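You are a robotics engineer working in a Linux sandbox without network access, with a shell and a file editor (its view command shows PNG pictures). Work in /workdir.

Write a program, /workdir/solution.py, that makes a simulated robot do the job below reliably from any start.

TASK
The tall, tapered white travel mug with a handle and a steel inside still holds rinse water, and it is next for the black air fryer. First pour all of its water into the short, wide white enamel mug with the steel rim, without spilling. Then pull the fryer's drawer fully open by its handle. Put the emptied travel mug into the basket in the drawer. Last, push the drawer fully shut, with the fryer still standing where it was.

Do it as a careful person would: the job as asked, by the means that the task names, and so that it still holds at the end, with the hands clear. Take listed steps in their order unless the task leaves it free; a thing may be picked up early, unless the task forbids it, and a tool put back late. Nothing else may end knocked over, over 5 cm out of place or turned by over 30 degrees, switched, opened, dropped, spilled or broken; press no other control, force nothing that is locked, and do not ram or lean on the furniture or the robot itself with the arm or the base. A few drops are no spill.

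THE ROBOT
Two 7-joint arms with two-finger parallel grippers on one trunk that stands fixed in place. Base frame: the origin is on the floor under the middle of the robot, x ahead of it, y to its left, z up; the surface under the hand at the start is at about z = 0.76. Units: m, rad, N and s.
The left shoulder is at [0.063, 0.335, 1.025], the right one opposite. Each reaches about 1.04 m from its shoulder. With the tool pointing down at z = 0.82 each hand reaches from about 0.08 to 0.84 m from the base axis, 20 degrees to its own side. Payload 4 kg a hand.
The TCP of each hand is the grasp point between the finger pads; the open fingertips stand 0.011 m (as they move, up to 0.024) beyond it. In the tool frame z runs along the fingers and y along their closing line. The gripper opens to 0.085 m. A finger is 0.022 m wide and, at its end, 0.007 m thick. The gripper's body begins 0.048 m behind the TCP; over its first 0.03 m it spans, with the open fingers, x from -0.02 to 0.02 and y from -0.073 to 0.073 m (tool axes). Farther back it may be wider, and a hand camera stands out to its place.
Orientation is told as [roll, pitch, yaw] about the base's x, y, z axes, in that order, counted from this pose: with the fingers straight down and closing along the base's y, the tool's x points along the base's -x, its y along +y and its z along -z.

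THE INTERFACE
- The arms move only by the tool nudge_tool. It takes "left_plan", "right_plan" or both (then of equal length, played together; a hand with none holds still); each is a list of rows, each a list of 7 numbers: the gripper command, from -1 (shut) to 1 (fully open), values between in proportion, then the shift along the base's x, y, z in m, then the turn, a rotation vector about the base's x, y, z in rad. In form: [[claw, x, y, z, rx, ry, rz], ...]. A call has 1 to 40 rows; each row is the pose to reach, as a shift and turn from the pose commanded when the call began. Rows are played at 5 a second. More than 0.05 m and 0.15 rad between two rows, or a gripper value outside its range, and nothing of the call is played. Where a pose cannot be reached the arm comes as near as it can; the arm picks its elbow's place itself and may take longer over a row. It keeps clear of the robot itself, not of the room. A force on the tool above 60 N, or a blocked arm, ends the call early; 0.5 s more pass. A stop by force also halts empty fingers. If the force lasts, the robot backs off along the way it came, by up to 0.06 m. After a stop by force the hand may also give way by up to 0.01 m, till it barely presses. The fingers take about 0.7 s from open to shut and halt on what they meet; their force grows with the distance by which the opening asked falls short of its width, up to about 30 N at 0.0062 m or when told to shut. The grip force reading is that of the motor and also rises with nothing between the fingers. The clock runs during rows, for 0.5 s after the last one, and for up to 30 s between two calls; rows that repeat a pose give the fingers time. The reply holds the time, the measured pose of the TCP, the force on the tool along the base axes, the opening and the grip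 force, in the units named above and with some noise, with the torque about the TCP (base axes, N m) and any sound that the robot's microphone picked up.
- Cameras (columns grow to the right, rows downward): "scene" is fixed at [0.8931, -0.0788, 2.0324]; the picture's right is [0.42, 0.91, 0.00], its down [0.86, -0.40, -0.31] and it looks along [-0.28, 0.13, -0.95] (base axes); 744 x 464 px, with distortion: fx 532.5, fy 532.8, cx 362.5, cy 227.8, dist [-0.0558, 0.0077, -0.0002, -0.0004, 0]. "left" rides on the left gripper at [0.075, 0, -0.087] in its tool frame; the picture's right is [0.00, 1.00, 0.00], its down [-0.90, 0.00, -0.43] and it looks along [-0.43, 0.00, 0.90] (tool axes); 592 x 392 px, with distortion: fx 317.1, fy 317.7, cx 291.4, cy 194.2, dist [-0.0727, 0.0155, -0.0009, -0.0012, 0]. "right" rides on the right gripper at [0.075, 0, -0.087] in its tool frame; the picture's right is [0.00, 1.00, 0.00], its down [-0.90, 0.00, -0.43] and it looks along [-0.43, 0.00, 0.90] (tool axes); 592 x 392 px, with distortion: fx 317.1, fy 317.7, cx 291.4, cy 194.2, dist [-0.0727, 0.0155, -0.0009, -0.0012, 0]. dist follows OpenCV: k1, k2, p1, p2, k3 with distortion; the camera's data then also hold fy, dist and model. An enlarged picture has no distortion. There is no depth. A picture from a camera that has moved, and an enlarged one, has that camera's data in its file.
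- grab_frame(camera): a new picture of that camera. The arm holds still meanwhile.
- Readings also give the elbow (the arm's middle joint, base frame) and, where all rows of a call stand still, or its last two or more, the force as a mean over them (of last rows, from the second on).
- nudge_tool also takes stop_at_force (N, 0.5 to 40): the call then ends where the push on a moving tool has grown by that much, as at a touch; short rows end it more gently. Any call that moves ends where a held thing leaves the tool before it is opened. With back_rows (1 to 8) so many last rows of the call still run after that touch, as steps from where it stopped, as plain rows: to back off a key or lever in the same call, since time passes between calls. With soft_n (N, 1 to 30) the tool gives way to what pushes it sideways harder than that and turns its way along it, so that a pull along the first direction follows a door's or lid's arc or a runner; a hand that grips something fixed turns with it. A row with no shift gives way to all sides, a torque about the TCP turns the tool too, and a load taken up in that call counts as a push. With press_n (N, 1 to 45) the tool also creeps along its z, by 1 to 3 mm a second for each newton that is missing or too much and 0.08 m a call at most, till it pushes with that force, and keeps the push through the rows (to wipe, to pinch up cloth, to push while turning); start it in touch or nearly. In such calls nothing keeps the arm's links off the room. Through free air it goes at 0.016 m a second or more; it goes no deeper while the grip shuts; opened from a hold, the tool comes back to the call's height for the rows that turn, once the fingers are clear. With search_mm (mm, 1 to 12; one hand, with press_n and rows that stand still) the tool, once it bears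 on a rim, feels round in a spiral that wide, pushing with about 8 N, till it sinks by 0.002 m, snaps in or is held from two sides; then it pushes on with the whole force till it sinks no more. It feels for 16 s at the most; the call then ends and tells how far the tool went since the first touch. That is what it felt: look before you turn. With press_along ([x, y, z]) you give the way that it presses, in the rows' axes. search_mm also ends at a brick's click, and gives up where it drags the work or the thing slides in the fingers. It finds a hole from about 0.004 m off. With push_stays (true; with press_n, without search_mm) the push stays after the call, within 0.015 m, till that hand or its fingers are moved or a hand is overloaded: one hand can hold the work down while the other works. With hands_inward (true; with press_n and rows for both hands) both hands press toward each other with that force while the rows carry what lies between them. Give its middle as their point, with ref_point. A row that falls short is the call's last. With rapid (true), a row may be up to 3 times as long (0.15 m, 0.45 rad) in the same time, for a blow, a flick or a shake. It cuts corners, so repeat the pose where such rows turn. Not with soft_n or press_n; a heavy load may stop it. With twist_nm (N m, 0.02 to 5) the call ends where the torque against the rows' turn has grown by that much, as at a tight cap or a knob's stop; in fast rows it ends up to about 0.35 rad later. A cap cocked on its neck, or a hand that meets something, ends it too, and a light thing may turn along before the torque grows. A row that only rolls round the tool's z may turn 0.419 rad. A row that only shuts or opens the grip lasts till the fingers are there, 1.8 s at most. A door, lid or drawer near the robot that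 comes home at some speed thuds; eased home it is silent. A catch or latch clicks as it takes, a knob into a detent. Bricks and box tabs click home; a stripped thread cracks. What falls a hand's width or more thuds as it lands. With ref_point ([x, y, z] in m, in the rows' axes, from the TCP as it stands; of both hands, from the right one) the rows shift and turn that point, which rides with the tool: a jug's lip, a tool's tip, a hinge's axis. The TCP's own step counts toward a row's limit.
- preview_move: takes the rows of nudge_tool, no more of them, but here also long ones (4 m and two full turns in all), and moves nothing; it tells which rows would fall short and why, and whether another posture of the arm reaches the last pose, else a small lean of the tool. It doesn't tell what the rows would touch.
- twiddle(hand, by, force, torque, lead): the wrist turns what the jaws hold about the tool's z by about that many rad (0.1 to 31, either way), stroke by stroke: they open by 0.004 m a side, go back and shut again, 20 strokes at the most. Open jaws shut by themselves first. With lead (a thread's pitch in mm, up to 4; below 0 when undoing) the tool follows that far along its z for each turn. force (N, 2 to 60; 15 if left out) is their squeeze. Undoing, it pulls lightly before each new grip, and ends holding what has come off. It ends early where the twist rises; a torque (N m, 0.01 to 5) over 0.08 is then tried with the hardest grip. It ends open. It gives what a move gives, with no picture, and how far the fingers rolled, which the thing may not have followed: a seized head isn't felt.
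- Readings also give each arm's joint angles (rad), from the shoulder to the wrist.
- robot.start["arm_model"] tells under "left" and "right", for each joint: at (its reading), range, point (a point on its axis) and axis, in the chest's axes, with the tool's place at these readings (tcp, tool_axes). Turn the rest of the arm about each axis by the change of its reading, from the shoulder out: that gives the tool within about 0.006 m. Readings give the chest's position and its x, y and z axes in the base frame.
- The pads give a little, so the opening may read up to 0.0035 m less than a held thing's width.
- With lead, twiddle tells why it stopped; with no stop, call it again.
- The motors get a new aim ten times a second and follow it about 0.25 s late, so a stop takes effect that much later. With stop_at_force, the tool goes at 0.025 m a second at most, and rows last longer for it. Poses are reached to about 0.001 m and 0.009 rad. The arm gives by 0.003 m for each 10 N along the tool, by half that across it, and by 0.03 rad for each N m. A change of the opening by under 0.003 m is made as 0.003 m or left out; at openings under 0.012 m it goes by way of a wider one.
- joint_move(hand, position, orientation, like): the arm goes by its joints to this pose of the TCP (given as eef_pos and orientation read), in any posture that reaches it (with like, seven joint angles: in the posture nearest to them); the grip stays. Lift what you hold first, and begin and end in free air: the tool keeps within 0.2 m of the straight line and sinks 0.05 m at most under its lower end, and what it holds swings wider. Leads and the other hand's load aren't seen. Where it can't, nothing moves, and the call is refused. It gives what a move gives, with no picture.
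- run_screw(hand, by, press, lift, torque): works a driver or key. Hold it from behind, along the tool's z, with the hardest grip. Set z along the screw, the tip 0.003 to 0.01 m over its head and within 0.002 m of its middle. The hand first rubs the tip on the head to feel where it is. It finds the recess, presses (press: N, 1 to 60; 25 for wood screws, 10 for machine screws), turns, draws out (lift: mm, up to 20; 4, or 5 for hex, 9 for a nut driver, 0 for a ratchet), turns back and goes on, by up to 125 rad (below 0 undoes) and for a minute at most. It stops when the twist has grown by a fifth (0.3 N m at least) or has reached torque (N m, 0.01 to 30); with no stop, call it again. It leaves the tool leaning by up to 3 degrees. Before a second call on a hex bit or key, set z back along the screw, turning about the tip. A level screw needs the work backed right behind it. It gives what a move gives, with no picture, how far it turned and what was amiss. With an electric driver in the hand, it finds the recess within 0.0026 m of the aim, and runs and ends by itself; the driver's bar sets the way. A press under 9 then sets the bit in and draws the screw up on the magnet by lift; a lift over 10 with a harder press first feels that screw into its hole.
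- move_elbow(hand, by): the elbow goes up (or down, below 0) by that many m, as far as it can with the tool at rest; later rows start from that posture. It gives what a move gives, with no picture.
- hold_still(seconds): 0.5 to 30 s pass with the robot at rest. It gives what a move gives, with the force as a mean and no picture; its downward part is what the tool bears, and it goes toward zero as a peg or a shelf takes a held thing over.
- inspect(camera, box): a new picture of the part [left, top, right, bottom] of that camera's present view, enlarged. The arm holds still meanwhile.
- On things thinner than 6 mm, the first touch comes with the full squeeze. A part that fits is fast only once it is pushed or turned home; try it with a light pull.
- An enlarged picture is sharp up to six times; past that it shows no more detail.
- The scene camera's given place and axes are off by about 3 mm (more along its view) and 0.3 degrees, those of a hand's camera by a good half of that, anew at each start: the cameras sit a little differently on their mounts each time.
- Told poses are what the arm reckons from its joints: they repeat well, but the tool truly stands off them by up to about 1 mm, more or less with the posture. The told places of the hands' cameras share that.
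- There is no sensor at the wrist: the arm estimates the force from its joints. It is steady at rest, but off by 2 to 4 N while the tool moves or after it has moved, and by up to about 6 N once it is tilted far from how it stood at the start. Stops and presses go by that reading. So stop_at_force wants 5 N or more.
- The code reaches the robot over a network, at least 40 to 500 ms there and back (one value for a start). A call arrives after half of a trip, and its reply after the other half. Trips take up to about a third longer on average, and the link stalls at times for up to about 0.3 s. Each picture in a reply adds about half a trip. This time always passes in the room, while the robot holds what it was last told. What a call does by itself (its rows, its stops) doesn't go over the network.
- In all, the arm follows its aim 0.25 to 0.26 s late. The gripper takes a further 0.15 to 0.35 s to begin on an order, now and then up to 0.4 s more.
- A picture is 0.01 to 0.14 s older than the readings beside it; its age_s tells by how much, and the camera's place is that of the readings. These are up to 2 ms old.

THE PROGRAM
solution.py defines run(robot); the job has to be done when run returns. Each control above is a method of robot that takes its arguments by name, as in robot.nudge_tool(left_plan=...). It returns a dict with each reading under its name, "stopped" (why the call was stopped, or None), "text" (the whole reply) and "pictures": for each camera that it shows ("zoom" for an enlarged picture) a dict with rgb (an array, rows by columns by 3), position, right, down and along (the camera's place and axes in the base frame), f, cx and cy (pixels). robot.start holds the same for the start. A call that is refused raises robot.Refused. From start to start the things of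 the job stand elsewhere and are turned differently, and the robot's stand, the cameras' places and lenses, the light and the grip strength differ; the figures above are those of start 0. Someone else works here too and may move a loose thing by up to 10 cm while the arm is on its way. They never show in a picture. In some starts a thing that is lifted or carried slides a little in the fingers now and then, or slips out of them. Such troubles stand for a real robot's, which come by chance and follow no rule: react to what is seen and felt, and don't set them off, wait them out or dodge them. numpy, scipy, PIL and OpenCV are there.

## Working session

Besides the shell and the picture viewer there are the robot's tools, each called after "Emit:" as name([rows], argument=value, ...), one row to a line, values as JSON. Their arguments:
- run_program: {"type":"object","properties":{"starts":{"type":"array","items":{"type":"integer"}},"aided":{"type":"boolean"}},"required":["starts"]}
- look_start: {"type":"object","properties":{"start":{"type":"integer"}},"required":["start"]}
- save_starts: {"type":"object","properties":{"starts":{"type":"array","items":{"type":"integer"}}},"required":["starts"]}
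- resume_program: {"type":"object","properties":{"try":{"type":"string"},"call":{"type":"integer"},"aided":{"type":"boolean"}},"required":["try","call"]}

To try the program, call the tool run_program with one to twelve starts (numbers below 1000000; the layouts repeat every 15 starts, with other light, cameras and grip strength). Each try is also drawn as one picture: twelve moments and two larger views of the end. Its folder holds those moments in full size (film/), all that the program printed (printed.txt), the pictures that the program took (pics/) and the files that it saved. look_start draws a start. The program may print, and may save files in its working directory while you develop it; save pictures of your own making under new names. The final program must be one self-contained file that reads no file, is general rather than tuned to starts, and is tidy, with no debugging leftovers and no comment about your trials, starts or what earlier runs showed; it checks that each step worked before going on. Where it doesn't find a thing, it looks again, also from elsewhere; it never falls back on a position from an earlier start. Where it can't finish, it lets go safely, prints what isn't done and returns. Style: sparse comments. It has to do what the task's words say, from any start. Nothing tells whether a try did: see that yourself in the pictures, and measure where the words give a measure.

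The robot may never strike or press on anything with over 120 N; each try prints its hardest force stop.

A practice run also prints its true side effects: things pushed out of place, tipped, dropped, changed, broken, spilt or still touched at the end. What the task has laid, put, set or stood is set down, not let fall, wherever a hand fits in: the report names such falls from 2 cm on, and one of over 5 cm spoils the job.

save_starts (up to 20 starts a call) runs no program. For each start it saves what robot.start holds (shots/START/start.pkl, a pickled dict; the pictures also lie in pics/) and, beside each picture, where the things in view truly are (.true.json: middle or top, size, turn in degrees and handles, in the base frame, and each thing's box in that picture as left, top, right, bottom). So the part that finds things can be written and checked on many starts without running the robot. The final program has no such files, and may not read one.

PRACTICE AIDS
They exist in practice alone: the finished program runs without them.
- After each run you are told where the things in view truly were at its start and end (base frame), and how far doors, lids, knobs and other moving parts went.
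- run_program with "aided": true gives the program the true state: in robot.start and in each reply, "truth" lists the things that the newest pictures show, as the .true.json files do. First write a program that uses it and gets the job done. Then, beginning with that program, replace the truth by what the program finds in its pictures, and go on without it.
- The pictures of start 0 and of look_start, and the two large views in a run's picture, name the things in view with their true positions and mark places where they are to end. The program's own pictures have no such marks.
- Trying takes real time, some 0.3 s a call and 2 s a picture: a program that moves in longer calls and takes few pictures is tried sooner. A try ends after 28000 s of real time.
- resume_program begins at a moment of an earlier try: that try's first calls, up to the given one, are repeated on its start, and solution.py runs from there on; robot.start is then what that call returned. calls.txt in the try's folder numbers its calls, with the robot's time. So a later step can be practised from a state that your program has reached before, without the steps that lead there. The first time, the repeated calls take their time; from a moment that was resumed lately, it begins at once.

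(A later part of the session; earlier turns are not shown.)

```bash
cd /workdir; ls runs/011_start0 runs/011_start0/pics | head -80; cut -c1-260 runs/011_start0/log.txt
```

```text
runs/011_start0:
calls.txt
film
film.png
log.txt
pics
printed.txt
solution.py

runs/011_start0/pics:
000_left.json
000_left.png
000_right.json
000_right.png
000_scene.json
000_scene.png
001_scene.json
001_scene.png
002_scene.json
002_scene.png
003_zoom.json
003_zoom.png
004_scene.json
004_scene.png
005_zoom.json
005_zoom.png
006_scene.json
006_scene.png
007_zoom.json
007_zoom.png
010_left.json
010_left.png
011_zoom.json
011_zoom.png
015_right.json
015_right.png
016_zoom.json
016_zoom.png
018_right.json
018_right.png
022_right.json
022_right.png
024_right.json
024_right.png
027_right.json
027_right.png
031_right.json
031_right.png
032_left.json
032_left.png
033_zoom.json
033_zoom.png
036_right.json
036_right.png
037_left.json
037_left.png
038_zoom.json
038_zoom.png
039_scene.json
039_scene.png
040_zoom.json
040_zoom.png
043_right.json
043_right.png
046_right.json
046_right.png
050_right.json
050_right.png
051_left.json
051_left.png
052_zoom.json
052_zoom.png
055_right.json
055_right.png
062_right.json
062_right.png
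065_left.json
065_left.png
066_zoom.json
066_zoom.png
TRUE 1 scene [('mug', [0.369, 0.175, 0.822], 158.0, 0), ('cup', [0.341, -0.292, 0.799], -171.0), ('drawer', 0.0, [0.806, 0.098, 0.901])]
TRUE 3 scene [('mug', [0.369, 0.175, 0.822], 158.0, 0), ('cup', [0.341, -0.292, 0.799], -171.0), ('drawer', 0.0, [0.806, 0.098, 0.901])]
TRUE 5 scene [('mug', [0.369, 0.175, 0.822], 158.0, 0), ('cup', [0.341, -0.292, 0.799], -171.0), ('drawer', 0.0, [0.806, 0.098, 0.901])]
TRUE 7 scene [('mug', [0.369, 0.175, 0.822], 158.0, 0), ('cup', [0.341, -0.292, 0.799], -171.0), ('drawer', 0.0, [0.806, 0.098, 0.901])]
right {'lean': 25, 'swivel': -40, 'spin': -40, 'lip': 0, 'drift': 0} 0.77
  # 8 11.6 joint left [0.558, 0.113, 1.1344] F [-0.4, -0.4, -1.0] w 0.0851 0.1  
TRUE 10 left [('mug', [0.369, 0.175, 0.822], 158.0, 0), ('cup', [0.341, -0.292, 0.799], -171.0), ('drawer', 0.0, [0.806, 0.098, 0.901])]
  # 11 14.3 nudge right [0.3613, -0.1047, 1.2209] F [-0.8, -1.7, -0.9] w 0.055 0.0  
  # 12 28.5 joint right [0.3289, 0.1912, 0.9915] F [0.8, 0.5, 0.4] w 0.055 0.1  
TRUE 14 right [('mug', [0.369, 0.175, 0.822], 158.0, 0), ('cup', [0.341, -0.292, 0.799], -171.0), ('drawer', 0.0, [0.806, 0.098, 0.901])]
  # 15 30.9 nudge right [0.3166, 0.1961, 0.9181] F [0.7, -1.7, 0.1] w 0.055 0.1  
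TRUE 16 right [('mug', [0.369, 0.175, 0.822], 158.0, 0), ('cup', [0.341, -0.292, 0.799], -171.0), ('drawer', 0.0, [0.806, 0.098, 0.901])]
  # 17 34.9 nudge right [0.3292, 0.1915, 0.8612] F [0.6, -1.4, -1.8] w 0.055 0.1  
  # 18 36.8 nudge right [0.3288, 0.1917, 0.8617] F [0.4, -3.5, -0.1] w 0.016 29.9  
TRUE 19 right [('mug', [0.369, 0.175, 0.822], 158.0, 0), ('cup', [0.341, -0.292, 0.799], -171.0), ('drawer', 0.0, [0.806, 0.098, 0.901])]
  # 20 39.3 nudge right [0.3289, 0.1916, 0.8817] F [-1.6, -0.8, -4.6] w 0.016 29.7  
TRUE 21 right [('mug', [0.369, 0.175, 0.842], 158.0, 0), ('cup', [0.341, -0.292, 0.799], -171.0), ('drawer', 0.0, [0.806, 0.098, 0.901])]
  # 22 42.1 nudge right [0.3284, 0.1911, 0.9613] F [0.4, -0.9, -3.4] w 0.016 29.6  
TRUE 23 right [('mug', [0.369, 0.175, 0.921], 158.0, 0), ('cup', [0.341, -0.292, 0.799], -171.0), ('drawer', 0.0, [0.806, 0.098, 0.901])]
  # 24 45.3 nudge right [0.3128, 0.0033, 0.9588] F [-0.2, -1.4, -2.5] w 0.016 29.6  
  # 25 47.8 nudge right [0.3015, -0.1884, 0.9551] F [1.6, 1.1, -3.4] w 0.016 29.4  
TRUE 26 right [('mug', [0.322, -0.227, 0.915], 118.0, 0), ('cup', [0.341, -0.292, 0.799], -171.0), ('drawer', 0.0, [0.806, 0.098, 0.901])]
TRUE 28 left [('mug', [0.322, -0.227, 0.915], 118.0, 0), ('cup', [0.341, -0.292, 0.799], -171.0), ('drawer', 0.0, [0.806, 0.098, 0.901])]
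  # 29 52.9 nudge right [0.3061, -0.1966, 0.9508] F [1.4, -0.9, -1.5] w 0.016 29.4  
TRUE 30 right [('mug', [0.31, -0.205, 0.893], 118.0, 38), ('cup', [0.341, -0.292, 0.799], -171.0), ('drawer', 0.0, [0.806, 0.098, 0.901])]
TRUE 32 left [('mug', [0.31, -0.205, 0.893], 118.0, 38), ('cup', [0.341, -0.292, 0.799], -171.0), ('drawer', 0.0, [0.806, 0.098, 0.901])]
TRUE 34 scene [('mug', [0.31, -0.205, 0.893], 118.0, 38), ('cup', [0.341, -0.292, 0.799], -171.0), ('drawer', 0.0, [0.806, 0.098, 0.901])]
  # 35 61.1 nudge right [0.3267, -0.2353, 0.9577] F [1.4, -0.1, -2.8] w 0.016 30.1  
TRUE 36 right [('mug', [0.314, -0.212, 0.905], 118.0, 75), ('cup', [0.341, -0.292, 0.799], -171.0), ('drawer', 0.0, [0.806, 0.098, 0.901])]
  # 37 66.6 nudge right [0.3532, -0.286, 0.9629] F [1.0, 0.2, -3.0] w 0.016 28.9  
TRUE 38 right [('mug', [0.33, -0.242, 0.932], -62.0, 106), ('cup', [0.341, -0.292, 0.799], -171.0), ('drawer', 0.0, [0.806, 0.098, 0.901])]
  # 39 71.1 hold_ right [0.353, -0.2859, 0.9627] F [0.5, 0.5, -2.7] w 0.016 30.3  
  # 40 76.2 nudge right [0.3019, -0.1893, 0.9553] F [1.9, 0.8, -2.2] w 0.016 29.8  
TRUE 41 right [('mug', [0.322, -0.227, 0.915], 118.0, 0), ('cup', [0.341, -0.292, 0.799], -171.0), ('drawer', 0.0, [0.806, 0.098, 0.901])]
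TRUE 43 left [('mug', [0.322, -0.227, 0.916], 118.0, 0), ('cup', [0.341, -0.292, 0.799], -171.0), ('drawer', 0.0, [0.806, 0.098, 0.901])]
set down (np.float64(0.7887554193776977), np.float64(2.0943951023931953))
  # 44 83.0 nudge right [0.3523, 0.1169, 0.9621] F [-0.5, -1.4, -2.1] w 0.016 29.8  
TRUE 45 right [('mug', [0.377, 0.154, 0.922], -122.0, 0), ('cup', [0.341, -0.292, 0.799], -171.0), ('drawer', 0.0, [0.806, 0.098, 0.901])]
  # 46 85.4 nudge right [0.3536, 0.1161, 0.8725] F [0.7, -2.5, -1.6] w 0.016 30.1  
  # 47 88.2 nudge right [0.3531, 0.116, 0.8618] F [-0.4, -2.2, -1.1] w 0.016 29.6 stopped in row 10 (right hand): the force on the tool changed by as much as was asked; the commanded pose now lies on the row's line, as far along as the tool got ["stopped in ro
  # 48 89.9 nudge right [0.3534, 0.1167, 0.862] F [-0.7, -2.0, -0.3] w 0.0451 0.1  
  # 49 91.6 nudge right [0.3461, 0.1054, 0.9092] F [0.7, -1.4, 0.4] w 0.0451 0.1  
  # 50 93.2 nudge right [0.3463, 0.1054, 0.9991] F [0.0, -0.5, -2.0] w 0.0451 0.1  
TRUE 51 right [('mug', [0.377, 0.154, 0.822], -122.0, 0), ('cup', [0.341, -0.292, 0.799], -171.0), ('drawer', 0.0, [0.806, 0.098, 0.901])]
drawer 0.8270867570601285 0.0
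  # 52 97.9 joint left [0.4036, 0.42, 1.1131] F [-0.8, 0.7, -1.4] w 0.0851 0.0  
TRUE 54 left [('mug', [0.377, 0.154, 0.822], -122.0, 0), ('cup', [0.341, -0.292, 0.799], -171.0), ('drawer', 0.0, [0.806, 0.098, 0.901])]
  # 55 100.6 nudge right [0.3464, 0.1053, 0.9993] F [-0.3, 0.3, -3.1] w 0.0704 0.2  
  # 56 108.0 joint right [0.7263, -0.0856, 1.1007] F [-0.1, -1.2, -1.2] w 0.0704 0.1  
TRUE 58 right [('mug', [0.377, 0.154, 0.822], -122.0, 0), ('cup', [0.341, -0.292, 0.799], -171.0), ('drawer', 0.0, [0.806, 0.098, 0.901])]
  # 59 111.0 nudge right [0.7675, 0.0074, 0.9702] F [-1.2, 1.5, -1.6] w 0.0704 0.1  
TRUE 61 right [('mug', [0.377, 0.154, 0.822], -122.0, 0), ('cup', [0.341, -0.292, 0.799], -171.0), ('drawer', 0.0, [0.806, 0.098, 0.901])]
  # 62 113.5 nudge right [0.7866, 0.0535, 0.9355] F [-0.3, -1.1, -2.4] w 0.0704 0.2  
  # 63 116.8 nudge right [0.8057, 0.0984, 0.9011] F [0.6, -1.4, -0.2] w 0.0704 0.1  
  # 64 119.0 nudge right [0.806, 0.098, 0.9013] F [3.9, -2.1, 1.0] w 0.0352 29.4  
  # 65 120.3 nudge right [0.8059, 0.0976, 0.9013] F [6.2, 1.9, -0.3] w 0.0352 29.5  
  # 66 122.1 nudge right [0.8054, 0.0964, 0.9012] F [9.0, 5.0, -0.3] w 0.0352 29.6  
  # 67 123.9 nudge right [0.8026, 0.0897, 0.901] F [2.0, 0.7, -0.9] w 0.0352 29.1  
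  # 68 125.0 nudge right [0.8022, 0.0885, 0.9013] F [1.6, 1.5, -0.7] w 0.0352 29.7  
  # 69 126.3 nudge right [0.8015, 0.0871, 0.9013] F [3.3, 1.0, -1.5] w 0.0352 29.7  
  # 70 129.0 nudge right [0.798, 0.0796, 0.9012] F [3.4, -0.3, -1.8] w 0.0352 29.8  
TRUE 71 scene [('mug', [0.377, 0.154, 0.822], -122.0, 0), ('cup', [0.341, -0.292, 0.799], -171.0), ('drawer', 0.02, [0.798, 0.079, 0.901])]
  # 72 134.1 nudge right [0.7156, -0.1107, 0.9012] F [3.3, 2.8, -2.2] w 0.0352 29.8  
  # 73 139.0 nudge right [0.7123, -0.1179, 0.9013] F [1.0, 0.3, 1.0] w 0.0352 29.8 stopped in row 20 (right hand): the force on the tool changed by as much as was asked; the commanded pose now lies on the row's line, as far along as the tool got ["stopped in r
travel 0.23535598103765049
TRUE 75 scene [('mug', [0.377, 0.154, 0.822], -122.0, 0), ('cup', [0.341, -0.292, 0.799], -171.0), ('drawer', 0.235, [0.712, -0.118, 0.901])]
load {'lean': 32, 'swivel': 0, 'spin': -98, 'aim': -40} 0.89
  # 76 141.9 nudge left [0.4038, 0.42, 1.1132] F [0.3, -0.4, 0.5] w 0.055 0.0  
  # 77 153.0 joint left [0.3528, 0.116, 0.9894] F [2.0, -0.6, 0.0] w 0.055 0.0  
TRUE 79 left [('mug', [0.377, 0.154, 0.822], -122.0, 0), ('cup', [0.341, -0.292, 0.799], -171.0), ('drawer', 0.235, [0.713, -0.118, 0.901])]
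  # 80 155.4 nudge left [0.3445, 0.1018, 0.9151] F [0.9, -0.8, 1.0] w 0.055 0.1  
TRUE 81 left [('mug', [0.377, 0.154, 0.822], -122.0, 0), ('cup', [0.341, -0.292, 0.799], -171.0), ('drawer', 0.235, [0.713, -0.118, 0.901])]
  # 82 159.3 nudge left [0.3531, 0.1151, 0.8592] F [0.5, -0.1, 1.9] w 0.055 0.0  
  # 83 161.2 nudge left [0.3531, 0.1153, 0.8595] F [0.9, -0.1, 1.6] w 0.016 30.0  
TRUE 84 left [('mug', [0.377, 0.154, 0.822], -122.0, 0), ('cup', [0.341, -0.292, 0.799], -171.0), ('drawer', 0.235, [0.713, -0.118, 0.901])]
  # 85 163.6 nudge left [0.3534, 0.1155, 0.8798] F [-0.1, 0.5, -3.4] w 0.016 30.3  
TRUE 86 left [('mug', [0.378, 0.154, 0.842], -122.0, 0), ('cup', [0.341, -0.292, 0.799], -171.0), ('drawer', 0.235, [0.713, -0.118, 0.901])]
  # 87 166.5 nudge left [0.3527, 0.1158, 0.9599] F [1.4, -0.2, -2.5] w 0.016 29.8  
TRUE 88 left [('mug', [0.377, 0.154, 0.922], -122.0, 0), ('cup', [0.341, -0.292, 0.799], -171.0), ('drawer', 0.235, [0.713, -0.118, 0.901])]
  # 89 172.0 nudge left [0.7621, 0.0855, 1.0706] F [0.5, 0.6, -1.7] w 0.016 29.9  
TRUE 90 left [('mug', [0.797, 0.057, 1.033], 140.0, 1), ('cup', [0.341, -0.292, 0.799], -171.0), ('drawer', 0.235, [0.713, -0.118, 0.901])]
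  # 91 179.7 nudge left [0.7606, 0.0858, 0.9177] F [1.3, -0.6, -2.3] w 0.016 29.1  
  # 92 182.4 nudge left [0.7607, 0.0856, 0.9072] F [2.4, -1.9, -0.4] w 0.016 29.7 stopped in row 9 (left hand): the force on the tool changed by as much as was asked; the commanded pose now lies on the row's line, as far along as the tool got ["stopped in row 
TRUE 93 left [('mug', [0.796, 0.057, 0.871], 140.0, 1), ('cup', [0.341, -0.292, 0.799], -171.0), ('drawer', 0.235, [0.713, -0.118, 0.901])]
  # 94 184.7 nudge left [0.7607, 0.0856, 0.9073] F [1.3, -1.1, 1.3] w 0.0451 0.0  
  # 95 186.4 nudge left [0.7479, 0.0959, 0.9528] F [-0.6, -1.4, -1.1] w 0.0451 0.0  
  # 96 188.0 nudge left [0.7482, 0.0952, 1.0424] F [0.5, -0.1, -1.1] w 0.0451 0.0  
TRUE 97 left [('mug', [0.796, 0.057, 0.87], 141.0, 0), ('cup', [0.341, -0.292, 0.799], -171.0), ('drawer', 0.235, [0.713, -0.118, 0.901])]
  # 98 190.8 nudge left [0.5944, 0.2238, 1.0722] F [1.4, -1.6, 0.6] w 0.0451 0.0  
TRUE 100 left [('mug', [0.796, 0.057, 0.87], 141.0, 0), ('cup', [0.341, -0.292, 0.799], -171.0), ('drawer', 0.235, [0.713, -0.118, 0.901])]
  # 101 196.8 nudge right [0.8028, 0.0905, 0.9005] F [0.1, -4.4, -3.0] w 0.0352 29.7  
  # 102 198.5 nudge right [0.8044, 0.0936, 0.9004] F [1.7, -2.1, -5.5] w 0.0352 29.8  
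  # 103 200.0 nudge right [0.8058, 0.0971, 0.9004] F [6.0, 1.8, -4.7] w 0.0352 29.9  
  # 104 201.2 nudge right [0.8061, 0.0979, 0.9006] F [5.2, 1.3, -6.0] w 0.0352 29.2  ['heard: click']
  # 105 202.5 nudge right [0.8061, 0.098, 0.9006] F [5.1, 0.1, -6.5] w 0.0352 29.6  
  # 106 204.0 nudge right [0.8062, 0.0983, 0.9007] F [0.7, -1.8, -7.6] w 0.0352 29.3  
  # 107 206.5 nudge right [0.8062, 0.0984, 0.9011] F [-0.3, 0.7, -1.3] w 0.0694 0.1  
  # 108 209.0 nudge right [0.7669, 0.0097, 0.9744] F [-1.3, 2.0, -2.6] w 0.0701 0.0  
TRUE 110 right [('mug', [0.89, 0.273, 0.87], 141.0, 0), ('cup', [0.341, -0.292, 0.799], -171.0), ('drawer', 0.0, [0.806, 0.097, 0.901])]
TRUE 112 scene [('mug', [0.89, 0.273, 0.87], 141.0, 0), ('cup', [0.341, -0.292, 0.799], -171.0), ('drawer', 0.0, [0.806, 0.097, 0.901])]
```

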